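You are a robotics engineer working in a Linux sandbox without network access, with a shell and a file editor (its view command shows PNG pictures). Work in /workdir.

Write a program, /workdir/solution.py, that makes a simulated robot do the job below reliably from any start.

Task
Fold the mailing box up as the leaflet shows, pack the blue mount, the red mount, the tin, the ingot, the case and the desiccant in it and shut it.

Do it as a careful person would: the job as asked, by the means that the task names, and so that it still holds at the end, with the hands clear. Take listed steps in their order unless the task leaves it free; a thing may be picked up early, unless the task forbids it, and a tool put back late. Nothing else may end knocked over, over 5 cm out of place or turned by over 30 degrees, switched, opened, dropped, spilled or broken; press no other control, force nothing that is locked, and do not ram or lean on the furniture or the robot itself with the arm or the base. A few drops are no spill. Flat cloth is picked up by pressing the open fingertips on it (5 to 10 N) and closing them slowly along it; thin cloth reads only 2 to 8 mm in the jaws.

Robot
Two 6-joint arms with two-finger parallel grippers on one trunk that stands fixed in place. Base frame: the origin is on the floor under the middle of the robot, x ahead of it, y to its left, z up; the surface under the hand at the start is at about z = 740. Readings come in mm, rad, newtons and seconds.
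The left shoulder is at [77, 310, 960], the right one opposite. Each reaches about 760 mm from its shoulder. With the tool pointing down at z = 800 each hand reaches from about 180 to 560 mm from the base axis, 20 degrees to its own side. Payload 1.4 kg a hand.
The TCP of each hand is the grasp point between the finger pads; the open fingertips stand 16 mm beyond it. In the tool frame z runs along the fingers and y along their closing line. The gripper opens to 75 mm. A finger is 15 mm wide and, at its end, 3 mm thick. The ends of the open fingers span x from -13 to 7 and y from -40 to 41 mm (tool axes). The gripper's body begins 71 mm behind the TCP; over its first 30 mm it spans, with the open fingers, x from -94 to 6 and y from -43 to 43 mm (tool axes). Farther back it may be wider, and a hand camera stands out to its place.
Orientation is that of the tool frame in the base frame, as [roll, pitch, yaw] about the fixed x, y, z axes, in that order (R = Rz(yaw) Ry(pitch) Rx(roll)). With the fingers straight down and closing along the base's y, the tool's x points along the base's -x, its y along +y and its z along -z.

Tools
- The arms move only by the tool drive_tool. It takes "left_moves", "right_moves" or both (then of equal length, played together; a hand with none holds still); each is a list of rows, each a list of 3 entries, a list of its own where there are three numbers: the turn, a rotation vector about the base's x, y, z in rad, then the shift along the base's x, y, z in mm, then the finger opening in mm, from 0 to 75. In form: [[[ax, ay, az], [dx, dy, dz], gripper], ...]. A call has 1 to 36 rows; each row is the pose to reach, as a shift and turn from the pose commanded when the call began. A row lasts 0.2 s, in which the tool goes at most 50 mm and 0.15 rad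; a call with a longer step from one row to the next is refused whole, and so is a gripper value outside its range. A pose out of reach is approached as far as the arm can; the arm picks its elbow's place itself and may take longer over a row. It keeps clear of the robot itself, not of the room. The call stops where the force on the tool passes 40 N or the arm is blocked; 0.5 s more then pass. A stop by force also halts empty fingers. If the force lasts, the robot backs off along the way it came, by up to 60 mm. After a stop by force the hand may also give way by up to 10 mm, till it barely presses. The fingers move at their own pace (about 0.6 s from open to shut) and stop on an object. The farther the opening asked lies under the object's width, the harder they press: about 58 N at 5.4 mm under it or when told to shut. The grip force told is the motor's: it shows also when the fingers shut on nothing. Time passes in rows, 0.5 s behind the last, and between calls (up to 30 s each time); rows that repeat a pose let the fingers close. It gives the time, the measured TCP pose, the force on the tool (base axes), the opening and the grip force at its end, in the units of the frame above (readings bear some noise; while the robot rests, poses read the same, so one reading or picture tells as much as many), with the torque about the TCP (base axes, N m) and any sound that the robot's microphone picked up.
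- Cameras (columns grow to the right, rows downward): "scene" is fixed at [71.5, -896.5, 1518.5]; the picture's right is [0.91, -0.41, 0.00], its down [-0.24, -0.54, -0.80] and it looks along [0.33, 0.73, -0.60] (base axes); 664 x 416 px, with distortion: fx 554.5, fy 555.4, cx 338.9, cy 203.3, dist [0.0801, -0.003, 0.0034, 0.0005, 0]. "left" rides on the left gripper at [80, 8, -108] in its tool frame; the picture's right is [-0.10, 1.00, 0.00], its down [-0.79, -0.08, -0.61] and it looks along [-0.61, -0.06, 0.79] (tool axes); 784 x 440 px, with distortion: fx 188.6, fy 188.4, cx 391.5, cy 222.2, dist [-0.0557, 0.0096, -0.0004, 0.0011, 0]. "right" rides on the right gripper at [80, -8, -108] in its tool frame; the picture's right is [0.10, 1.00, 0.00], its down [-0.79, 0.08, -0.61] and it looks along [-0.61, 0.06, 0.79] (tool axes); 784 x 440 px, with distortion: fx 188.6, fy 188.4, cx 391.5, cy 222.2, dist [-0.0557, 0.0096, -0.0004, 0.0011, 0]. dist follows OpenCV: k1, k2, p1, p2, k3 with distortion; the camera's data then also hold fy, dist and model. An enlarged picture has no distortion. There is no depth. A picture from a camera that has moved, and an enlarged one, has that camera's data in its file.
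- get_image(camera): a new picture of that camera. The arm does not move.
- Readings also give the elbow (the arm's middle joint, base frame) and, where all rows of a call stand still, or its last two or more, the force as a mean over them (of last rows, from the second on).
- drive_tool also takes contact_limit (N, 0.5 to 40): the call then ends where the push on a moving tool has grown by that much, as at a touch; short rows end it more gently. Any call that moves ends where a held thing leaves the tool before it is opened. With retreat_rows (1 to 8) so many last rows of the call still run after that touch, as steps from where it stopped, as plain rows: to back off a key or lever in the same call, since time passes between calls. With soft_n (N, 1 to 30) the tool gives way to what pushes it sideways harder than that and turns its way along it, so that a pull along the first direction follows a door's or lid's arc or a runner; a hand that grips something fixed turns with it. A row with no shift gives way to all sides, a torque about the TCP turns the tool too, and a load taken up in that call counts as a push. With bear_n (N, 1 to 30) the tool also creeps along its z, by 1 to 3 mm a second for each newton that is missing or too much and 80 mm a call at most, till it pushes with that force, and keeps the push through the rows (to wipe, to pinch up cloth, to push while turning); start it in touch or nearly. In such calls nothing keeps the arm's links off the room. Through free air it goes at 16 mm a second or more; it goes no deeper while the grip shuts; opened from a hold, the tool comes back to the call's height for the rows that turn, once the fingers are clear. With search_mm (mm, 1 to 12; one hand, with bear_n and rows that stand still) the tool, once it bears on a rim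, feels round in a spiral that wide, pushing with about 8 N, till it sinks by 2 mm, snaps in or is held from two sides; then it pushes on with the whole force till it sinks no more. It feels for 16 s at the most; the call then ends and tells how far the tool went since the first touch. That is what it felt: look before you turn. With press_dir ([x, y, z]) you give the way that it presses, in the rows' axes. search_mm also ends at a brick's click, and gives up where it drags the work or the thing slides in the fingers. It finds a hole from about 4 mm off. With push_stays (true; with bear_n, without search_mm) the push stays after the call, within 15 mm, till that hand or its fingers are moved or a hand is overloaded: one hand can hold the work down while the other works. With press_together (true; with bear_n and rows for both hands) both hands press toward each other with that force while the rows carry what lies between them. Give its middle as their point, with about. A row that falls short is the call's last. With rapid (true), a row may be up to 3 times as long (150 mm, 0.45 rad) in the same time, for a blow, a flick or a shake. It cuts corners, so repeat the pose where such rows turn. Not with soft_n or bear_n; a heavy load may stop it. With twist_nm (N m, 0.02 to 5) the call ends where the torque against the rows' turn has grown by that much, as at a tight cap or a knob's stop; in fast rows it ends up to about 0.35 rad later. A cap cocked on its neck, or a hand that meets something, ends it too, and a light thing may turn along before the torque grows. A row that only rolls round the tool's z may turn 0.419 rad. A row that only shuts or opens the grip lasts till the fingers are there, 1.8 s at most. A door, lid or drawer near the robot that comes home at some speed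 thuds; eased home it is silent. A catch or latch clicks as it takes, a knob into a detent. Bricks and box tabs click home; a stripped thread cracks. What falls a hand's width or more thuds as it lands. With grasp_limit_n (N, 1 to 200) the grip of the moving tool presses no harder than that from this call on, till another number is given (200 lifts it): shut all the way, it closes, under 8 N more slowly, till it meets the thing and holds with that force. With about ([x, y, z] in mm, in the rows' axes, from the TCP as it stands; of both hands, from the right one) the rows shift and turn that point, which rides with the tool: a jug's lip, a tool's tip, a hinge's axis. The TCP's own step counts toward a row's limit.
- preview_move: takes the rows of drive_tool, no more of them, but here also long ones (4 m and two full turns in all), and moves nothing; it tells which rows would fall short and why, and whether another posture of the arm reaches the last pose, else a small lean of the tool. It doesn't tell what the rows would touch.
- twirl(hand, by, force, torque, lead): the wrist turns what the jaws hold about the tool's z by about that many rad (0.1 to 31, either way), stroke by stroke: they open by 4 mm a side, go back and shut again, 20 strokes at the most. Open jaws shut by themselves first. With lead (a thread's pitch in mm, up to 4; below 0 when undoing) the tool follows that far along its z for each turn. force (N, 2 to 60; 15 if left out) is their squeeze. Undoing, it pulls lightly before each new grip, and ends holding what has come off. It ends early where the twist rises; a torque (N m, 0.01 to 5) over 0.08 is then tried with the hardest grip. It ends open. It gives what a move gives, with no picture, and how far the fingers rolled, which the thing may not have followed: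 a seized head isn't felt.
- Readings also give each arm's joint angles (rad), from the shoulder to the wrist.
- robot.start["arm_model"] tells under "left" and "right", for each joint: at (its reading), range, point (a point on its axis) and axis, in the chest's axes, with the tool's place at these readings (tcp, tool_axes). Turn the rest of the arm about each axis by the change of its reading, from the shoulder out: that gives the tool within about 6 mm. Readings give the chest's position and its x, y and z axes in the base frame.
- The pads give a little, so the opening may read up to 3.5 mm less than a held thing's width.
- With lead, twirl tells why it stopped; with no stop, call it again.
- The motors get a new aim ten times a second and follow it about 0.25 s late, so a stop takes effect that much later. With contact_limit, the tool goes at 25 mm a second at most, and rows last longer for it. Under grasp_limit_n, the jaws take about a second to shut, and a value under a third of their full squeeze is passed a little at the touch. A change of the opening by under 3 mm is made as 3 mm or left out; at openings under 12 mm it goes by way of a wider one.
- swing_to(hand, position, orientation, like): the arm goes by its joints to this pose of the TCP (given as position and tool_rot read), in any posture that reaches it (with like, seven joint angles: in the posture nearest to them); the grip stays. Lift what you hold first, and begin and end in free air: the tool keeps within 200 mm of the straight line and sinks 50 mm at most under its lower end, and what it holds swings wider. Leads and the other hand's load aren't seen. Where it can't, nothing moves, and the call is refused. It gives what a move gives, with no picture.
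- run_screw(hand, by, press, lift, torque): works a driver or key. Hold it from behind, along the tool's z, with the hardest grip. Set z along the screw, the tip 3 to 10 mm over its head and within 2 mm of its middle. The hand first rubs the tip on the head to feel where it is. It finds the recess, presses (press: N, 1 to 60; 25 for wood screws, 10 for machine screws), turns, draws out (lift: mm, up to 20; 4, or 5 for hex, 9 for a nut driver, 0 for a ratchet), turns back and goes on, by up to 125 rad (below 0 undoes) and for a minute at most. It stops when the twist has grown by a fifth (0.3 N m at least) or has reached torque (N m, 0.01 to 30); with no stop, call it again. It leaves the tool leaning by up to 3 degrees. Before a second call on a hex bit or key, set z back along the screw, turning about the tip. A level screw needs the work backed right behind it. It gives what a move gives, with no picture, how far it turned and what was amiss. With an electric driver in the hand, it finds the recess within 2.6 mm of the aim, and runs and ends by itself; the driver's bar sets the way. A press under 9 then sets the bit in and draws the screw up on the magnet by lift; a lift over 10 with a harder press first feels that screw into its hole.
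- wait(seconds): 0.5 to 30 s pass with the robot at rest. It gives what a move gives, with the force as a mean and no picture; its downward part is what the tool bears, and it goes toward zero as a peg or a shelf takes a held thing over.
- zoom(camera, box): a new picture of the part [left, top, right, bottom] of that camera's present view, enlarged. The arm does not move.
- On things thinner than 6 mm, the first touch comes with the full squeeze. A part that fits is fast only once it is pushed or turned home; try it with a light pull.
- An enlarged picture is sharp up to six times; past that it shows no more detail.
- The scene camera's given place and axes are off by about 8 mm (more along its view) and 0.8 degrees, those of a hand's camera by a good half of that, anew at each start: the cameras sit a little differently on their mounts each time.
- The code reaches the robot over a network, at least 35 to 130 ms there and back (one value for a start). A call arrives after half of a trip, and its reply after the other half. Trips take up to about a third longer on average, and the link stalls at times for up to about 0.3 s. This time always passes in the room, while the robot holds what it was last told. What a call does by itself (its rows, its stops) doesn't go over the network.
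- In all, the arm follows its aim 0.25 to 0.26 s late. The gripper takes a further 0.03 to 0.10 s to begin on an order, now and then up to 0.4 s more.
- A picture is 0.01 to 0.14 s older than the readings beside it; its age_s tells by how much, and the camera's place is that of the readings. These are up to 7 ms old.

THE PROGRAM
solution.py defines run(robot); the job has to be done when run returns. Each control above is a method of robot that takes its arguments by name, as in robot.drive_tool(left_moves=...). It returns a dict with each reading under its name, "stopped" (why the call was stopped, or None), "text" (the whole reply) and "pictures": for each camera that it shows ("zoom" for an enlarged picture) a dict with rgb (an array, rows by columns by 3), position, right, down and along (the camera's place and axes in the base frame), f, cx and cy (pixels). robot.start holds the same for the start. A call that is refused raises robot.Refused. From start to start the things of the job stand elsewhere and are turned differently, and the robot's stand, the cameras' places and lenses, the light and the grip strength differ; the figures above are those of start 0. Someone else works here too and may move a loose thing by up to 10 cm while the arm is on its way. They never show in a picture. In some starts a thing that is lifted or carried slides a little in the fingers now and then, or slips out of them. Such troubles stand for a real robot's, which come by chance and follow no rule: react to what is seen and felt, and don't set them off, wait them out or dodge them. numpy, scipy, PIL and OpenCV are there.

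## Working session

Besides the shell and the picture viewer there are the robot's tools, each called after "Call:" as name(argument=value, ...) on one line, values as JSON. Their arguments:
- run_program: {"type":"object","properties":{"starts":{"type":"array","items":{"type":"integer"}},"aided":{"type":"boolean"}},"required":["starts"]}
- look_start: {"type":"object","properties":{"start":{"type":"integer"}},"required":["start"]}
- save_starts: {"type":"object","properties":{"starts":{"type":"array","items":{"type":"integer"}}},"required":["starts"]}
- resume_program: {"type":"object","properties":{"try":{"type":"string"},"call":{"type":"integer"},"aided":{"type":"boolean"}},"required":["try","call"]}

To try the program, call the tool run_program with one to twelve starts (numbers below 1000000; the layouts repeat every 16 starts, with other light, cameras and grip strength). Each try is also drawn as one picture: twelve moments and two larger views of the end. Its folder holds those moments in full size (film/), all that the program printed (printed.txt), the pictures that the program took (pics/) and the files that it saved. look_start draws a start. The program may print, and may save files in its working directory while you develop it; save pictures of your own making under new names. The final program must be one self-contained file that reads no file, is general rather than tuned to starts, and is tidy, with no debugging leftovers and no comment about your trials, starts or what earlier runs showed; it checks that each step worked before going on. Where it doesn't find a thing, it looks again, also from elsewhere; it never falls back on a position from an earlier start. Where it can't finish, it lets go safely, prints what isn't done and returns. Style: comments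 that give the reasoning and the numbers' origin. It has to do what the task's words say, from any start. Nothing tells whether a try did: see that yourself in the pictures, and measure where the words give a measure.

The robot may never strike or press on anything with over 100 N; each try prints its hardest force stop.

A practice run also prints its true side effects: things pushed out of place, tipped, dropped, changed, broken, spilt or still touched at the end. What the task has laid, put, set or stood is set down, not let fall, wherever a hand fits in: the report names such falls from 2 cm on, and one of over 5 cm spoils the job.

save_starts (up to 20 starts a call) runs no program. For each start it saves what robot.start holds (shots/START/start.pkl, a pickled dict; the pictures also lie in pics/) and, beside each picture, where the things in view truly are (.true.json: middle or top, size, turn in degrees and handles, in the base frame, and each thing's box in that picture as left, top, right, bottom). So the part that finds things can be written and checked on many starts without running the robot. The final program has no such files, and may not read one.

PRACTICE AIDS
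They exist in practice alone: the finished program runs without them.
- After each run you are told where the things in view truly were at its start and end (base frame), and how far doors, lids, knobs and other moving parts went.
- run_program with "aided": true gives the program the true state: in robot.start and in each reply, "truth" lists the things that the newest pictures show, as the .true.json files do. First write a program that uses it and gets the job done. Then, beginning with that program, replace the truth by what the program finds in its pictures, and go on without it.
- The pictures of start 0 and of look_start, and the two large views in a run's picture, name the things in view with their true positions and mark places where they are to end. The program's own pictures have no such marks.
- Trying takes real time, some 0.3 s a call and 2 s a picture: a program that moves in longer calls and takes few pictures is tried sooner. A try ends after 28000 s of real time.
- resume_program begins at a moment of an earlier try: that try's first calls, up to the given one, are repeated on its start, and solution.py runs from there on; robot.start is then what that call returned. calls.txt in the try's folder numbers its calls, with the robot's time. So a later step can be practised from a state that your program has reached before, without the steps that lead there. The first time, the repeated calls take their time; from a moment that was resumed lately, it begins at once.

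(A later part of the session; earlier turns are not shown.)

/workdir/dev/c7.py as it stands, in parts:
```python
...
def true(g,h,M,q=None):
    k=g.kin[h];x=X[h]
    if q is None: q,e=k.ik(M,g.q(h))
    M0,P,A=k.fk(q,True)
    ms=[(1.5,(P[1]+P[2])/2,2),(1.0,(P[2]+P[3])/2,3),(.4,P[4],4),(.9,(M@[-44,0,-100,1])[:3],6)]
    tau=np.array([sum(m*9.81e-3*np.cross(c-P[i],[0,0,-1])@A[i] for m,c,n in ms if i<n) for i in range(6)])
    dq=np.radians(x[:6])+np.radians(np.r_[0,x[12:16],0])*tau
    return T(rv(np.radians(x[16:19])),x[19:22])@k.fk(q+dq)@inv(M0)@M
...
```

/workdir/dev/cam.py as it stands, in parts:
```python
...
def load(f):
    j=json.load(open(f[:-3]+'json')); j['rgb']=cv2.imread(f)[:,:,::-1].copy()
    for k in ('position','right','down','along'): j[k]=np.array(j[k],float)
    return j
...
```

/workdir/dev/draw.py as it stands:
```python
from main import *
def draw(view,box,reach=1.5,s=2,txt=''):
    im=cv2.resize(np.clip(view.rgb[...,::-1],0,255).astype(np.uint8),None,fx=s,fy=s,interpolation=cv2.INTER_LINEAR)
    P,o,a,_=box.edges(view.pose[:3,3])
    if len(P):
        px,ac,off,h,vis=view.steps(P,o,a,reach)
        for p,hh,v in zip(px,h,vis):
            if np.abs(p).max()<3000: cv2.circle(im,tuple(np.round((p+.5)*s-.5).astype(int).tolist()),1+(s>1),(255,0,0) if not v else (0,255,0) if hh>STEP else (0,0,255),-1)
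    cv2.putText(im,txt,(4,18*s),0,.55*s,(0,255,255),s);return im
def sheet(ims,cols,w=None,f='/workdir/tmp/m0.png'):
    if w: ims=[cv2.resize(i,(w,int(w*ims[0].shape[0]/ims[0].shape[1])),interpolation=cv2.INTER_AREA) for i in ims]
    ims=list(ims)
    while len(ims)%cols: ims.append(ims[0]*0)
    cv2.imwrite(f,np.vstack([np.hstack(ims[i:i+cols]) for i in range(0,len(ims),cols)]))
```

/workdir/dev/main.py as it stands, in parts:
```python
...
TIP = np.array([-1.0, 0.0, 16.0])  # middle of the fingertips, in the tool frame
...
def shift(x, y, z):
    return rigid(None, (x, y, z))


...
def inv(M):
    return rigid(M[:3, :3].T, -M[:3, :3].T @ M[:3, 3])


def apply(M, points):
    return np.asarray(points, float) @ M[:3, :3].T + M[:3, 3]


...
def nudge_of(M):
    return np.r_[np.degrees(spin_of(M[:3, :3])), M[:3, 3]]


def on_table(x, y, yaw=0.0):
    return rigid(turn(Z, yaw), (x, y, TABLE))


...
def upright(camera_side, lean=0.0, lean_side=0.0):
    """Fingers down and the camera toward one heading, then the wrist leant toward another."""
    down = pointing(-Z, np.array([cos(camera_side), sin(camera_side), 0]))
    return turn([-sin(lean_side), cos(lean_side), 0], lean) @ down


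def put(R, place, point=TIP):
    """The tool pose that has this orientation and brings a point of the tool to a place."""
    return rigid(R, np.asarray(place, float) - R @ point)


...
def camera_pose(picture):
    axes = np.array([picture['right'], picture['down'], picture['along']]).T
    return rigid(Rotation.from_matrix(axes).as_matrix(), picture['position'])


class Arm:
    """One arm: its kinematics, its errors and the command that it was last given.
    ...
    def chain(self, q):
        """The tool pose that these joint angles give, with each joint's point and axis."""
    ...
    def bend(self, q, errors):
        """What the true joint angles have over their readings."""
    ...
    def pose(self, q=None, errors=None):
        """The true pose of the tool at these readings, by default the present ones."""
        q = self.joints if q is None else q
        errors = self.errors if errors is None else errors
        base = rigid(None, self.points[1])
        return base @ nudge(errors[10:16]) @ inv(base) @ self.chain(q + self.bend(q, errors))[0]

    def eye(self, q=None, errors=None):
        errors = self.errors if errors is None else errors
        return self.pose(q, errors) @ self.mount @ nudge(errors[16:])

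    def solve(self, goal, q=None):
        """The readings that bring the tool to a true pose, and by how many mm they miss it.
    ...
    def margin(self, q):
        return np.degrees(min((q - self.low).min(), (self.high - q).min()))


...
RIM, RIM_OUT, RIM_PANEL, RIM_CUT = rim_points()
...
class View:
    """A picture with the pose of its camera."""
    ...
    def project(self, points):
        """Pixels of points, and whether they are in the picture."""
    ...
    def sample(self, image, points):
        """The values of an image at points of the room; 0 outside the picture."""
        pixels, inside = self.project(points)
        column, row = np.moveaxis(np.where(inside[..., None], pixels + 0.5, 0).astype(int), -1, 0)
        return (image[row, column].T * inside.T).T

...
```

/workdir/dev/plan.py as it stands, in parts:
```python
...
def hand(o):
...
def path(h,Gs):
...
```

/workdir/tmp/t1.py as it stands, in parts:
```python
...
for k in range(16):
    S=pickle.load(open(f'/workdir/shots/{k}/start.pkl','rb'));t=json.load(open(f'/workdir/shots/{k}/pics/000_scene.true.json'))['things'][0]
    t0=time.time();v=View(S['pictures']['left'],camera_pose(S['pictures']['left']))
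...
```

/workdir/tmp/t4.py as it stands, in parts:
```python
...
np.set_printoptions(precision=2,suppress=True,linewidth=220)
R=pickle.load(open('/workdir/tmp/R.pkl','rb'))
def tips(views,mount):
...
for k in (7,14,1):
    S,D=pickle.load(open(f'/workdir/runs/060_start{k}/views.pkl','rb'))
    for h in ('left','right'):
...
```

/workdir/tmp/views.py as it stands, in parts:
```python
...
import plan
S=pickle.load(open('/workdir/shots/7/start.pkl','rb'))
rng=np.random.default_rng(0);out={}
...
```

```bash
cd /workdir && cat > tmp/t5.py <<'E'
import sys;sys.path.insert(0,'/workdir/dev')
from draw import *
import pickle
np.set_printoptions(precision=2,suppress=True,linewidth=220)
out=pickle.load(open('/workdir/tmp/views_fit.pkl','rb'))
def tq(a,q):
    M, points, axes = a.chain(q)
    loads = ((1.5, points[1:3].mean(0), 2), (1.0, points[2:4].mean(0), 3),(0.4, points[4], 4), (0.9, apply(M, (-44, 0, -100)), 6))
    t=np.zeros(6)
    for mass, place, n in loads: t[:n] -= 9.81e-3 * mass * (np.cross(axes[:n], place - points[:n]))[:, 2]
    return t
for k,(S,B,L) in out.items():
  for h in ('left','right'):
    a=Arm(h,S);D=[l for l in L if l[0]==h]
    e=np.degrees([l[1]-l[3] for l in D]);s=np.sign([l[3]-l[2] for l in D]);T=np.array([tq(a,l[1]) for l in D])
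    o=[]
    for j in range(6):
        A=np.c_[s[:,j],np.ones(len(D)),T[:,j]*(0<j<5)];c=np.linalg.lstsq(A,e[:,j],rcond=None)[0];o.append(f'{c} {np.std(e[:,j]-A@c):.2f}')
    print(k,h,*o,'|tip',np.sqrt(np.mean([(apply(a.chain(l[1])[0],TIP)-apply(a.chain(l[3])[0],TIP))**2 for l in D],0)))
E
python3 tmp/t5.py
```

```text
7 left [-0.12 -0.03  0.  ] 0.17 [-0.27  0.34 -0.05] 0.25 [-0.18 -0.19  0.06] 0.32 [-0.21 -0.05 -0.07] 0.27 [-0.32 -0.03 -0.01] 0.16 [-0.16 -0.08  0.  ] 0.24 |tip [1.32 1.11 1.61]
7 right [-0.14  0.02  0.  ] 0.09 [-0.33  0.22 -0.02] 0.22 [-0.15  0.73 -0.15] 0.30 [-0.16 -0.09  0.2 ] 0.24 [-0.24 -0.01 -0.15] 0.12 [-0.15  0.01  0.  ] 0.18 |tip [1.28 1.12 2.02]
14 left [-0.16 -0.02  0.  ] 0.13 [-0.28  0.21 -0.03] 0.25 [-0.3  -0.53  0.13] 0.39 [-0.27 -0.06  0.25] 0.28 [-0.26  0.02  0.11] 0.14 [-0.19 -0.01  0.  ] 0.17 |tip [1.17 1.39 1.69]
14 right [-0.08 -0.04  0.  ] 0.15 [-0.27  0.04  0.  ] 0.21 [-0.17 -0.22  0.05] 0.28 [-0.21 -0.    0.03] 0.25 [-0.17  0.03 -0.15] 0.18 [-0.23 -0.12  0.  ] 0.16 |tip [1.71 0.92 1.92]
1 left [-0.07 -0.    0.  ] 0.13 [-0.34 -0.3   0.03] 0.23 [-0.13  0.38 -0.08] 0.27 [-0.22  0.05  0.17] 0.21 [-0.26 -0.    0.1 ] 0.12 [-0.18 -0.05  0.  ] 0.17 |tip [1.4  1.23 1.62]
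1 right [-0.1  -0.04  0.  ] 0.14 [-0.26  0.35 -0.04] 0.22 [-0.22 -0.49  0.15] 0.39 [-0.27 -0.12  0.12] 0.34 [-0.2  -0.1   0.03] 0.15 [-0.18 -0.05  0.  ] 0.22 |tip [1.53 1.19 2.3 ]
```

```bash
cd /workdir && cat > tmp/t6.py <<'E'
import sys;sys.path.insert(0,'/workdir/dev')
from draw import *
import pickle,json
ims=[]
for k in range(16):
    S=pickle.load(open(f'/workdir/shots/{k}/start.pkl','rb'));p=S['pictures']['right'];v=View(p,camera_pose(p))
    g=np.stack(np.meshgrid(np.arange(760,160,-2.),np.arange(80,-480,-2.),[759.],indexing='ij'),-1)[:,:,0]
    px,ok=v.project(g);im=cv2.remap(p['rgb'],px[...,0].astype(np.float32),px[...,1].astype(np.float32),cv2.INTER_LINEAR)*ok[...,None]
    ims.append(np.ascontiguousarray(im[...,::-1]))
sheet(ims,6)
E
python3 tmp/t6.py
```

```text
(no output)
```

View /workdir/tmp/m0.png

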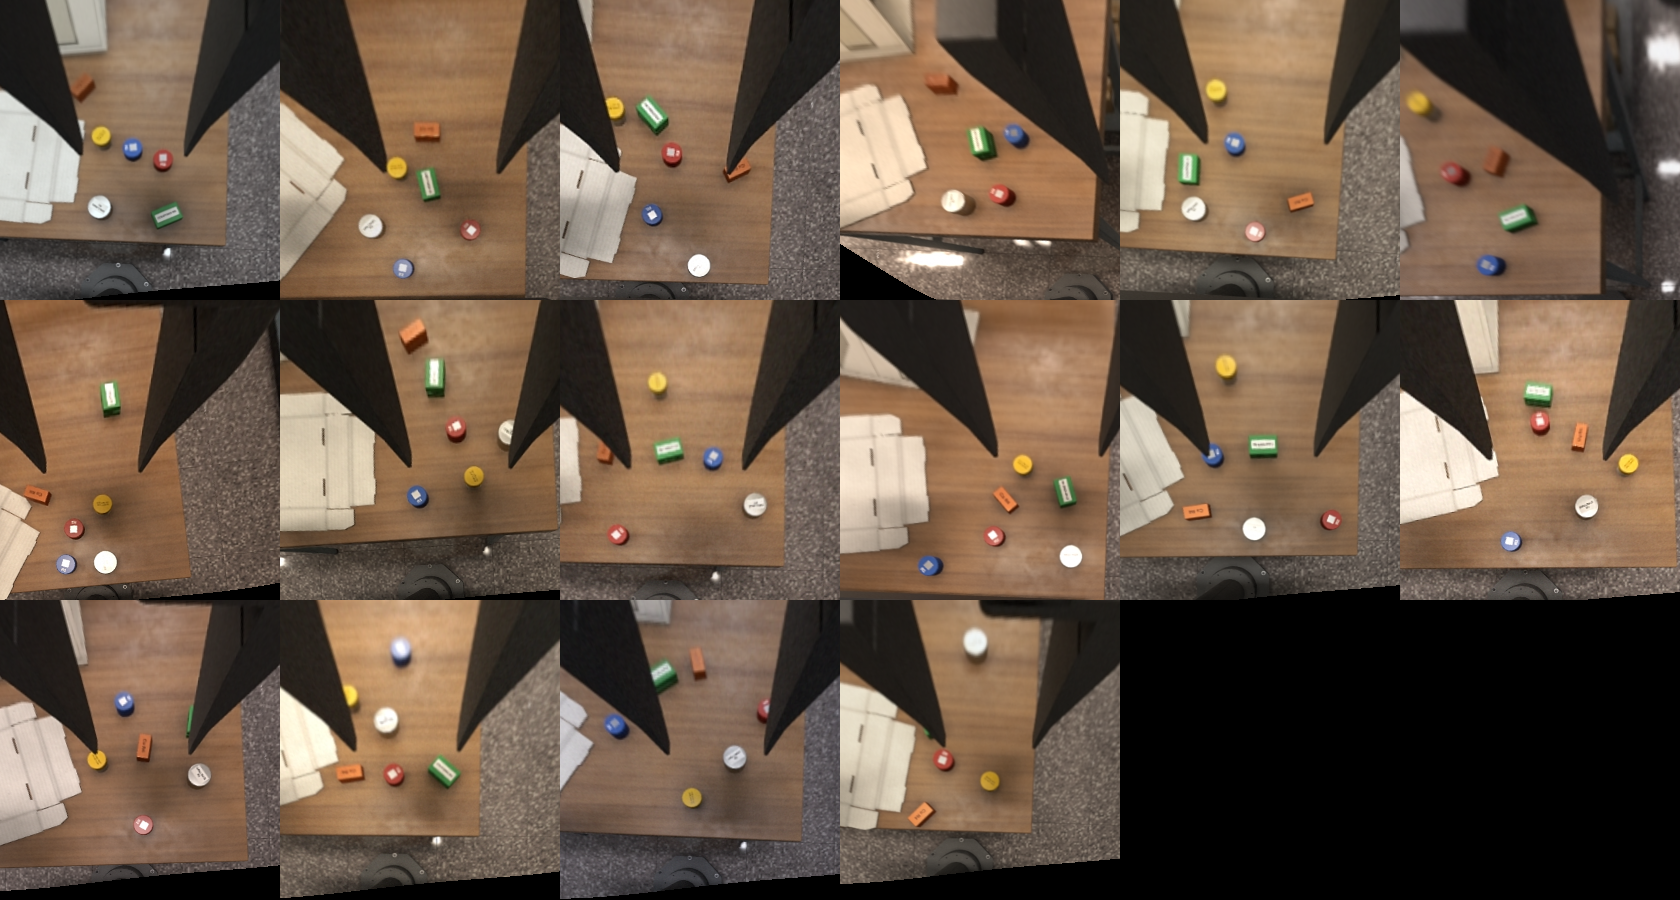

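```bash
cd /workdir && ls old; grep -l -i "drag" old/* dev/* tmp/*.py runs/*/log.txt 2>/dev/null; for r in runs/0[12]*; do echo $r $(wc -l < $r/calls.txt) $(head -1 $r/log.txt 2>/dev/null| cut -c1-60); done; cat dev/c7.py
```

```text
runs/010_start7 21 [1] go l at[352. 150.8 855. ] err[-1.7 -0.3 -0.1] [-0.1 0.
runs/011_start7 22 [1] go l at[353.1 151.2 854.8] err[-0.6 0.1 -0.3] [-0.2 0.
runs/012_start7 15 [5] go l at[358.4 129.6 756.4] err[29.6 -6.6 26.1] [-0.3 -6.
runs/013_start7 162 [1] go l at[381.1 219.8 851. ] err[ 1.1 -0.2 1. ] [ 0.3 -0.
runs/014_start7 30 [1] go l at[335.7 127.5 848. ] err[-20.9 -27.9 30.2] [-1.1
runs/015_start7 31 [1] go l at[359.4 220.3 855.5] err[-0.8 0.2 -1.6] [ 0.1 0.
runs/016_start7 28 [1] go l at[358.6 119.6 793.6] err[-0.9 -0.6 0.4] [-0. 0.
runs/017_start7 38 [12] go l at[358. 119.7 763. ] err[10.7 -0.6 24.7] [ 1.3 -3
runs/018_start7 23 [1] go l at[470. 160. 794.4] err[-1.5 -2.2 -1.1] [ 0. -0.
runs/019_start7 41 [5] go l at[383.8 168.7 759.3] err[39.1 -7.4 14.7] [-2.1 -8.
runs/020_start7 76 [36] go l at[300. 107.6 761.3] err[-3. 0.3 12.3] [0.5 0.9
runs/021_start7 87 [73] {'left side': 109.4} [508.0, 94.0, 741.0] 3.0
runs/022_start7 108 [86] go l at[271.1 125.6 833.4] err[ -4.1 -0.2 -10.4] [-0.7
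runs/023_start7 106 [71] waited 5 3.1
runs/024_start7 40 [1] go r at[ 316.9 -345.5 993.1] err[ 0.4 -0.8 1.6] [-0.2
runs/025_start7 58 [1] go r at[ 316.8 -345.6 992.9] err[ 0.3 -0.9 1.4] [-0.2
runs/026_start7 30 [16] {} [370, 187, 741] -3.0
runs/027_start7 36 [20] go l at[489.9 200.8 756. ] err[13.6 5.6 43.8] [ 2.3 -3
runs/028_start7 43 [17] go l at[486. 201.8 781.7] err[0.9 0.1 1.9] [-0.1 -0.4
runs/029_start7 69 [44] go l at[485.4 199.5 822.9] err[ 0.3 -0.5 2.2] [ 0.3 -0
from rig import *
X={h:pickle.load(open(f'/workdir/tmp/cal7_{h}.pkl','rb')) for h in H}
B=T(rod([0,0,1],np.radians(-3.05)),[468.3,92.3,740])
TIP=T(p=[-1,0,16])
def true(g,h,M,q=None):
    k=g.kin[h];x=X[h]
    if q is None: q,e=k.ik(M,g.q(h))
    M0,P,A=k.fk(q,True)
    ms=[(1.5,(P[1]+P[2])/2,2),(1.0,(P[2]+P[3])/2,3),(.4,P[4],4),(.9,(M@[-44,0,-100,1])[:3],6)]
    tau=np.array([sum(m*9.81e-3*np.cross(c-P[i],[0,0,-1])@A[i] for m,c,n in ms if i<n) for i in range(6)])
    dq=np.radians(x[:6])+np.radians(np.r_[0,x[12:16],0])*tau
    return T(rv(np.radians(x[16:19])),x[19:22])@k.fk(q+dq)@inv(M0)@M
KP=np.array([80,80,80,10,10,10.])
def jac(k,q,pt):
    M,P,A=k.fk(q,True);return np.cross(A,(M@np.r_[pt,1])[:3]-P).T/1000
def cmd(g,h,p,R,pt=(-1,0,16),F=None):
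    G=B@T(R,p)@T(p=-np.array(pt,float));M=G
    for _ in range(3): M=M@inv(true(g,h,M))@G
    q,e=g.kin[h].ik(M,g.q(h))
    if e>1: g.say('UNREACH',h,p,e,q)
    if F is not None:
        k=g.kin[h];M=k.fk(q+jac(k,q,pt).T@(B[:3,:3]@F)/KP)@inv(k.fk(q))@M
    return M
def force(g,h,pt=(-1,0,16)):
    k=g.kin[h];Jv=jac(k,g.q(h),pt);d=((g.cmd[h]-g.at(h))@np.r_[pt,1])[:3]/1000
    return B[:3,:3].T@np.linalg.solve(Jv@np.diag(1/KP)@Jv.T,d)
def rep(g,h,pt=(-1,0,16)): g.say('    tip',tip(g,h,pt),'F',force(g,h,pt))
def tip(g,h,pt=(-1,0,16),B=B): return (inv(B)@true(g,h,g.at(h),g.q(h))@np.r_[pt,1])[:3]
def ori(az,lean=0,lean_az=0):
    """tool x points to azimuth az; the hand's body leans by lean toward lean_az (box frame, degrees)"""
    a=np.radians(az);l=np.radians(lean_az)
    return rod([-np.sin(l),np.cos(l),0],np.radians(lean))@tool([0,0,-1],[np.cos(a),np.sin(a),0])
def look(g,p,w=90):
    from cam import proj
    c=proj(g.st['sc'],(B@np.r_[p,1])[:3]);g.zoom('scene',[max(0,c[0]-w),max(0,c[1]-w*.62),c[0]+w,c[1]+w*.62]);g.say('   ',{k:v for k,v in g.angles().items() if abs(v)>.5},g.truth['mailing box']['centre'],g.truth['mailing box']['yaw'])
```

```bash
cd /workdir && cut -c1-170 runs/026_start7/log.txt | head -24; python3 - <<'E'
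import pickle,numpy as np
np.set_printoptions(precision=1,suppress=True)
H=pickle.load(open('/workdir/runs/026_start7/hist.pkl','rb'))
for n,name,k,r,c,_ in H[:16]: print(n,name,{a:(len(b),np.array(b[-1][1]),b[-1][2]) if 'moves' in a else b for a,b in k.items()},np.array(r.get('left_position',0)),np.degrees(r.get('left_tool_rot',0)))
E
grep -h -A12 "^\[" runs/027_start7/log.txt | cut -c1-150 | head -16
```

```text
[16]      {} [370, 187, 741] -3.0
[17] go l at[490.4 202.3 781.3] err[0.8 0.9 1.3] [-0.1 -0.5  0.4] F[-1.9, 1.2, 0.5] o69.0 
[18] go l at[489.6 201.2 758.8] err[0.4 0.9 9.4] [0.4 0.1 0.3] F[-8.3, 3.1, 4.3] o68.9 
[19] go l at[490.  202.5 756.7] err[ 3.5  8.3 45.8] [ 2.7 -0.5  0.8] F[-7.9, 1.5, 18.8] o68.3 
[19]     tip left [83.1 20.9  4.7] o 68.3 grip 0.0
[20] go l at[491.8 201.2 755.8] err[10.6  6.5 44.3] [ 2.6 -2.3  0.6] F[0.4, -0.2, 14.9] o56.6 
[20]     tip left [91.4 19.9  2.9] o 56.6 grip 3.4 [147.9  20.4   0.6]
[21] go l at[483.1 202.4 757.7] err[21.9  3.9 40.9] [ 1.6 -4.7  0.1] F[4.5, -2.4, 14.3] o40.0 
[21]     tip left [92.1 20.7  3.5] o 40.0 grip 0.2 [132.   20.9   6.6]
[22]     4 {} [373, 187, 741] -3.0
[23] go l at[471.2 201.8 756.6] err[38.6 -1.9 39.2] [ 1.  -8.4 -0.2] F[0.5, -1.7, 17.5] o18.2 
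[23]     tip left [92.6 19.7  3.7] o 18.2 grip 0.1 [110.4  19.7   7.5]
[24]     12 {} [375, 186, 741] -3.0
[25] go l at[461.  203.4 753. ] err[58.6 -6.5 40.9] [  0.1 -12.8  -0.2] F[4.3, -1.4, 11.9] o0.0 
[25]     tip left [92.6 20.9  4. ] o 0.0 grip 0.0 [92.6 20.9  4. ]
[26]     20 {} [377, 186, 741] -3.0
[27] go l at[456.1 203.1 749. ] err[ 77.6 -12.7  46.9] [ -1.2 -17.   -0.2] F[4.7, -0.7, 10.5] o0.0 
[27]     tip left [89.1 20.5  2.2] o 0.0 grip 0.0 [89.1 20.5  2.2]
[28]     28 {} [377, 186, 741] -3.0
[29] go l at[452.3 202.8 746.4] err[ 81.9 -17.1  53.4] [ -2.  -18.4   0.2] F[7.3, 1.8, 12.7] o0.0 
[29]     tip left [86.3 20.3  1.5] o 0.0 grip 0.1 [86.3 20.3  1.5]
[30]     36 {} [376, 186, 741] -3.0
16 zoom {'camera': 'scene', 'box': [259, 217, 439, 329]} 0 0.0
17 drive_tool {'left_moves': (9, array([132. , -33.5,  -7.9]), 69.0)} [490.4 202.3 781.3] [-173.9   -0.3   86.9]
18 drive_tool {'left_moves': (3, array([ -0.3,  -1.1, -30.6]), 69.0)} [489.6 201.2 758.8] [-173.2   -0.4   86.8]
19 drive_tool {'left_moves': (4, array([ -2.7,  -6.1, -38.5]), 69.0)} [490.  202.5 756.7] [-173.5   -0.4   87.2]
20 drive_tool {'left_moves': (7, array([-5.3,  0.5,  0.7]), 0.0), 'grasp_limit_n': 6} [491.8 201.2 755.8] [-175.    -0.4   87. ]
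21 drive_tool {'left_moves': (3, array([-20.1,   3.8,   5.2]), 0.0)} [483.1 202.4 757.7] [178.2   0.   86.8]
22 zoom {'camera': 'scene', 'box': [243, 217, 363, 292]} 0 0.0
23 drive_tool {'left_moves': (3, array([-28.5,   5.2,   0.7]), 0.0)} [471.2 201.8 756.6] [170.6  -0.2  86.7]
24 zoom {'camera': 'scene', 'box': [243, 217, 363, 292]} 0 0.0
25 drive_tool {'left_moves': (4, array([-30.3,   6.1,  -5.3]), 0.0)} [461.  203.4 753. ] [162.2  -0.2  86.7]
26 zoom {'camera': 'scene', 'box': [243, 217, 363, 292]} 0 0.0
27 drive_tool {'left_moves': (3, array([-23.8,   6. , -10. ]), 0.0)} [456.1 203.1 749. ] [153.5   0.1  86.4]
28 zoom {'camera': 'scene', 'box': [243, 217, 363, 292]} 0 0.0
29 drive_tool {'left_moves': (3, array([-8.1,  4. , -9.1]), 0.0)} [452.3 202.8 746.4] [146.2   0.   86.5]
30 zoom {'camera': 'scene', 'box': [243, 217, 363, 292]} 0 0.0
[20] go l at[489.9 200.8 756. ] err[13.6  5.6 43.8] [ 2.3 -3.   0.4] F[5.0, -1.4, 15.0] o52.5 
[20]     tip left [91.6 19.5  3. ] o 52.5 grip 7.5 [144.1  19.7   1.1]
[21] go l at[489.7 200.6 755.8] err[13.4  5.4 43.6] [ 2.3 -2.9  0.3] F[1.8, -0.2, 15.6] o52.5 
[21]     tip left [91.4 19.3  2.8] o 52.5 grip 7.2 [143.8  19.4   0.9]
[22] go l at[489.7 200.6 755.8] err[13.4  5.4 43.6] [ 2.3 -2.9  0.3] F[1.9, -0.6, 16.5] o52.5 
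[22]     tip left [91.4 19.3  2.8] o 52.5 grip 7.3 [143.8  19.4   0.9]
[23] go l at[488.5 200.1 756.8] err[21.8  3.2 41.8] [ 1.7 -4.3  0.2] F[3.8, -1.3, 14.9] o52.4 
[23]     tip left [90.9 18.7  2.9] o 52.4 grip 6.3 [143.3  18.8   4.2]
[24]     0 {'far side': 4.8} [370, 187, 741] -3.0
[25] go l at[487.2 200.5 758.1] err[29.   1.7 41.3] [ 1.4 -5.7  0. ] F[2.4, -0.2, 15.7] o52.2 
[25]     tip left [90.4 19.   3.3] o 52.2 grip 5.5 [142.4  19.2   8. ]
[26]     4 {'far side': 9.1} [370, 187, 741] -3.0
[27] go l at[485.6 200.4 759.4] err[36.1 -0.3 41.5] [ 1.1 -7.4 -0.2] F[2.7, -0.2, 15.7] o52.0 
[27]     tip left [89.8 18.9  3.6] o 52.0 grip 5.0 [141.2  19.   11.9]
[28]     8 {'far side': 13.3} [370, 187, 741] -3.0
[29] go l at[468.1 201.9 755.6] err[27.1 -0.9 37.4] [ 1.3 -5.9 -0.1] F[-2.8, 1.5, 9.2] o1.4 
```

```bash
cd /workdir && python3 - <<'E'
import pickle,numpy as np,json,sys,time
sys.path.insert(0,'dev')
from main import *
for k in range(16):
    S=pickle.load(open(f'shots/{k}/start.pkl','rb'));T={}
    for c in ('scene','left','right'):
        for t in json.load(open(f'shots/{k}/pics/000_{c}.true.json'))['things']: T[t['name']]=t
    print(k,np.round(S['left_position']),np.round(S['right_position']),np.round(S['chest position']),[n for n in T if 'mailing' not in n and n not in('blue mount','red mount','tin','ingot','case','desiccant')],[(int(T[n]['centre'][0]),int(T[n]['centre'][1])) for n in ('blue mount','red mount','tin','ingot','case','desiccant') if n in T])
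a=Arm('left',S);t=time.time()
for i in range(200): a.chain(a.joints)
print((time.time()-t)*5,'ms chain');t=time.time()
for i in range(200): a.bend(a.joints,a.errors)
print((time.time()-t)*5,'ms bend');t=time.time();G=shift(20,10,0)@a.pose()
for i in range(200): a.solve(G,a.joints)
print((time.time()-t)*5,'ms solve')
E
```

```text
0 [351. 492. 951.] [ 337. -204.  977.] [ -0.   0. 960.] [] [(483, -168), (461, -232), (357, -108), (621, -52), (346, -244), (504, -103)]
1 [270.  45. 953.] [ 297. -260.  996.] [  0.  -0. 960.] [] [(217, -164), (294, -301), (303, -103), (486, -218), (384, -219), (413, -160)]
2 [271.  41. 952.] [ 288. -170. 1000.] [  0.   0. 960.] [] [(325, -118), (447, -154), (226, -216), (425, -288), (521, -114), (522, -42)]
3 [264.  68. 986.] [ 297. -559.  951.] [  0.   0. 960.] [] [(504, -249), (374, -230), (355, -140), (619, -74), (486, -177), (719, -162)]
4 [322.  92. 951.] [ 318. -234. 1026.] [  0.   0. 960.] [] [(461, -146), (288, -197), (325, -74), (354, -286), (405, -58), (558, -107)]
5 [309. 128. 951.] [ 257. -470.  976.] [ -0.   0. 960.] [] [(249, -110), (432, -36), (564, -172), (459, -114), (341, -162), (568, 26)]
6 [334. 210. 952.] [ 310. -113.  952.] [ -0.  -0. 960.] [] [(241, -19), (312, -42), (237, -99), (394, 32), (579, -141), (353, -104)]
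7 [271.  43. 952.] [ 316. -285.  952.] [ -0.  -0. 960.] [] [(373, -186), (502, -272), (481, -377), (696, -197), (607, -236), (401, -302)]
8 [322. 100. 952.] [ 282. -179. 1016.] [ -0.   0. 960.] [] [(461, -214), (297, -22), (362, -301), (477, 10), (476, -122), (613, -97)]
9 [268. -51. 976.] [ 302. -357.  998.] [  0.  -0. 960.] [] [(214, -107), (280, -233), (244, -393), (357, -252), (380, -375), (428, -287)]
10 [325.  77. 954.] [ 329. -218.  992.] [  0.   0. 960.] [] [(444, -116), (315, -355), (296, -197), (332, -82), (462, -216), (605, -147)]
11 [272.  31. 982.] [ 321. -229. 1008.] [  0.  -0. 960.] [] [(295, -130), (545, -189), (363, -283), (513, -272), (608, -185), (448, -367)]
12 [271.  49. 992.] [ 362. -222.  951.] [  0.   0. 960.] [] [(581, -169), (322, -202), (419, -319), (485, -208), (534, -319), (457, -111)]
13 [315. 112. 952.] [ 344. -194.  951.] [ -0.  -0. 960.] [] [(655, -156), (410, -144), (513, -129), (414, -56), (416, -244), (560, -54)]
14 [261.  71. 997.] [ 344. -253.  953.] [ -0.  -0. 960.] [] [(510, -25), (560, -333), (453, -270), (656, -184), (621, -110), (366, -188)]
15 [317. 102. 952.] [ 374. -231.  951.] [ -0.   0. 960.] [] [(648, -8), (436, -128), (666, -188), (323, -84), (514, -100), (395, -225)]
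0.08339405059814453 ms chain
0.1699674129486084 ms bend
0.9477341175079346 ms solve
```

```bash
cd /workdir && cat > tmp/views2.py <<'E'
import sys;sys.path.insert(0,'/workdir/dev')
from main import *
import pickle,json,plan
np.set_printoptions(precision=2,suppress=True,linewidth=200)
S=pickle.load(open('/workdir/shots/7/start.pkl','rb'))
Bs=[]
for k in range(16):
    t=json.load(open(f'/workdir/shots/{k}/pics/000_scene.true.json'))['things'][0];Bs.append(apply(on_table(*t['centre'][:2],t['yaw']),RIM[RIM_CUT]))
Bs=np.array(Bs)
rng=np.random.default_rng(1);H=plan.hand(75)
sg=np.r_[[2]*6,.05,.08,.15,.25,.3,.5,.1,[5]*3,[.4]*3,[1]*3]
def safe(A,q):
    M,Q,_=A.chain(q);P=apply(M,H)
    return not(P[:,2].min()<795 or P[:,0].max()>520 or (P[:,0]<215)[P[:,2]<935].any() or Q[3][0]>510 or (Q[3][0]<250 and Q[3][2]<980))
def jac(A,q,f):
    M=f(q,np.zeros(22));return np.array([nudge_of(inv(M)@f(q,e*.01))*100 for e in np.eye(22)]).T
for h in ('left','right'):
    A=Arm(h,S);V=[];T=[]
    while len(V)<260:
        p=(rng.integers(29,48)*10,rng.integers(2,42)*10 if h=='left' else rng.integers(-26,8)*10,rng.integers(7,19)*10,180+rng.integers(-10,11)*10,rng.integers(0,12)*5,rng.integers(0,12)*30)
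        M=put(upright(*p[3:]),[p[0],p[1],p[2]+740]);q,e=A.solve(M)
        if e>.5 or A.margin(q)<7: continue
        if len(T)<150:
            q2,e2=A.solve(shift(0,0,30-p[2])@M,q)
            if e2<1: T.append(jac(A,q2,A.pose))
        if not safe(A,q): continue
        c=apply(inv(A.eye(q)),Bs);x=c[...,:2]/c[...,2:]
        ok=(c[...,2]>20)&(abs(x[...,0])<2)&(abs(x[...,1])<1.15)&~((x[...,1]>0)&(abs(x[...,0]-.1)<.8))&(Bs[...,0]>200)
        if np.sort(ok.mean(1))[1]<.5 or np.linalg.norm(c,axis=2).mean()>480: continue
        V.append((p,q,jac(A,q,A.eye)/np.r_[[.17]*3,[1]*3][:,None],ok.mean(1).min()))
    T=np.array(T);Tw=T*np.r_[[2]*3,[1]*3][:,None];TT=np.einsum('nij,nik->jk',Tw,Tw)/len(T)
    def cost(ix): return np.trace(TT@np.linalg.inv(np.diag(sg**-2)+sum(V[i][2].T@V[i][2] for i in ix)))
    ix=[]
    for n in range(11): ix.append(min(range(len(V)),key=lambda i:cost(ix+[i])))
    for _ in range(2):
        for j in range(11): ix[j]=min(range(len(V)),key=lambda i:cost(ix[:j]+[i]+ix[j+1:]))
    C=np.linalg.inv(np.diag(sg**-2)+sum(V[i][2].T@V[i][2] for i in ix));print(h,cost(ix),np.sqrt(np.einsum('nij,jk,nik->i',T,C,T)/len(T)))
    home=(370,170,200,180,0,0) if h=='left' else (370,-130,200,180,0,0)
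    qh=A.solve(put(upright(180),[*home[:2],940]))[0]
    def d(a,b): return np.abs(a-b).max()+10*(not all(safe(A,a+t*(b-a)) for t in np.linspace(0,1,9)))
    Q=[qh]+[V[i][1] for i in ix];D=np.array([[d(a,b) for a in Q] for b in Q]);best=None
    for r in range(300):
        o=[0]+list(1+rng.permutation(11))+[0];L=lambda o:D[o[:-1],o[1:]].sum();imp=True
        while imp:
            imp=False
            for i in range(1,11):
                for j in range(i+1,12):
                    n=o[:i]+o[i:j+1][::-1]+o[j+1:]
                    if L(n)<L(o)-1e-9: o=n;imp=True
        if best is None or L(o)<L(best): best=o
        if r>20: break
    print(L(best),[tuple(int(x) for x in V[ix[i-1]][0]) for i in best[1:-1]],np.array([V[ix[i-1]][3] for i in best[1:-1]]))
E
time python3 tmp/views2.py
```

```text
left 1.4109970452142258 [0.08 0.08 0.31 0.55 0.58 0.57]
9.094239411295508 [(310, 320, 80, 250, 50, 60), (310, 320, 80, 250, 50, 60), (360, 160, 160, 90, 40, 240), (360, 160, 160, 90, 40, 240), (360, 260, 90, 120, 50, 120), (360, 260, 90, 120, 50, 120), (440, 410, 160, 160, 45, 120), (310, 300, 180, 220, 50, 150), (440, 50, 80, 250, 50, 210), (440, 50, 80, 250, 50, 210), (380, 30, 160, 200, 0, 120)] [0.49 0.49 0.4  0.4  0.46 0.46 0.5  0.47 0.39 0.39 0.47]
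right 1.5429777611913083 [0.1  0.1  0.31 0.6  0.61 0.58]
10.581156696728463 [(310, -100, 90, 150, 45, 330), (310, -100, 90, 150, 45, 330), (320, 50, 160, 160, 25, 150), (300, 60, 140, 130, 45, 240), (390, -10, 90, 110, 50, 270), (400, -80, 90, 170, 55, 240), (350, -70, 90, 240, 50, 240), (320, -50, 120, 270, 50, 300), (400, -20, 160, 270, 45, 300), (440, 50, 170, 210, 25, 180), (320, 60, 170, 220, 40, 180)] [0.58 0.58 0.49 0.44 0.53 0.46 0.74 0.74 0.74 0.48 0.54]
real	1m7.334s
user	1m7.272s
sys	0m0.080s
```

```bash
cd /workdir && sed -i 's/    def cost(ix): return np.trace/    def cost(ix): return 9*(len(set(ix))<len(ix))+np.trace/' tmp/views2.py && python3 tmp/views2.py
```

```text
left 1.4441720872622126 [0.08 0.08 0.31 0.56 0.59 0.59]
9.711946657825079 [(310, 320, 80, 250, 50, 60), (290, 310, 90, 250, 45, 60), (360, 160, 160, 90, 40, 240), (380, 140, 180, 80, 40, 240), (440, 390, 90, 140, 50, 150), (360, 260, 90, 120, 50, 120), (440, 410, 160, 160, 45, 120), (310, 300, 180, 220, 50, 150), (370, 120, 80, 230, 35, 210), (440, 50, 80, 250, 50, 210), (380, 30, 160, 200, 0, 120)] [0.49 0.5  0.4  0.41 0.51 0.46 0.5  0.47 0.51 0.39 0.47]
right 1.559542692679229 [0.1  0.1  0.31 0.6  0.61 0.59]
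11.016864963641655 [(310, -100, 90, 150, 45, 330), (360, -100, 100, 120, 45, 300), (300, 60, 140, 130, 45, 240), (390, -10, 90, 110, 50, 270), (400, -80, 90, 170, 55, 240), (350, -70, 90, 240, 50, 240), (320, -50, 120, 270, 50, 300), (400, -20, 160, 270, 45, 300), (440, 50, 170, 210, 25, 180), (320, 60, 170, 220, 40, 180), (320, 50, 160, 160, 25, 150)] [0.58 0.5  0.44 0.53 0.46 0.74 0.74 0.74 0.48 0.54 0.49]
```

```bash
cd /workdir && cat > tmp/t7.py <<'E'
import sys;sys.path.insert(0,'/workdir/dev')
from draw import *
import pickle,json
np.set_printoptions(precision=2,suppress=True,linewidth=200)
out=pickle.load(open('/workdir/tmp/views_fit.pkl','rb'));R=pickle.load(open('/workdir/tmp/R.pkl','rb'))
N=('blue mount','red mount','tin','ingot','case','desiccant');ims=[];pl=np.full((700,1400,3),255,np.uint8)
col=dict(zip(N+('wood','card'),((255,0,0),(0,0,255),(120,120,120),(0,110,255),(0,180,0),(0,220,220),(30,60,90),(0,0,0))))
for k in (7,14,1):
    S,D=pickle.load(open(f'/workdir/runs/060_start{k}/views.pkl','rb'));T={}
    for c in ('scene','left','right'):
        for t in json.load(open(f'/workdir/shots/{k}/pics/000_{c}.true.json'))['things']: T[t['name']]=t
    a=Arm('right',S);a.errors=R[k,'right','base'][:22]
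    V=[View(d[5],a.eye(d[1])) for d in D if d[0]=='right']
    for n in N:
        t=T[n];M=on_table(*t['centre'][:2],t['yaw']);L,W,Hh=t['size']
        good=[v for v in V if v.project(M[:3,3][None])[1][0] and v.sample(1-v.dark,M[:3,3][None]+[[0,0,0],[30,0,0],[0,30,0],[-30,0,0],[0,-30,0]]).all()]
        good.sort(key=lambda v:np.linalg.norm(v.pose[:3,3]-M[:3,3]))
        g=np.stack(np.meshgrid(np.arange(-45,45,.6),np.arange(-45,45,.6),[Hh]),-1)[:,:,0]
        for v in good[:4]:
            px,ok=v.project(apply(M,g));im=cv2.remap(v.rgb,px[...,0].astype(np.float32),px[...,1].astype(np.float32),cv2.INTER_LINEAR);ims.append(np.ascontiguousarray(im[...,::-1].clip(0,255).astype(np.uint8)))
            r=np.hypot(g[...,0],g[...,1]);ins=(r<L/2-3) if L==W else (abs(g[...,0])<L/2-3)&(abs(g[...,1])<W/2-3)
            for nm,m in ((n,ins),('wood',r>42)):
                c=np.log((im[m][::23]+6)/(v.wood+6));ab=np.c_[c[:,0]-c[:,1],c[:,2]-c[:,1]]
                if nm=='wood': ab=ab[::8]
                for p in ab: cv2.circle(pl,(int(800+p[0]*330),int(280-p[1]*220)),1,col[nm],-1)
        ims+=[np.zeros((150,150,3),np.uint8)]*(4-len(good[:4]))
for i in np.arange(-2,2.1,.5): cv2.putText(pl,str(i),(int(800+i*330),690),0,.5,(0,0,0));cv2.putText(pl,str(i),(2,int(280-i*220)),0,.5,(0,0,0))
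sheet(ims,12);cv2.imwrite('/workdir/tmp/m1.png',pl)
E
python3 tmp/t7.py
```

```text
(no output)
```

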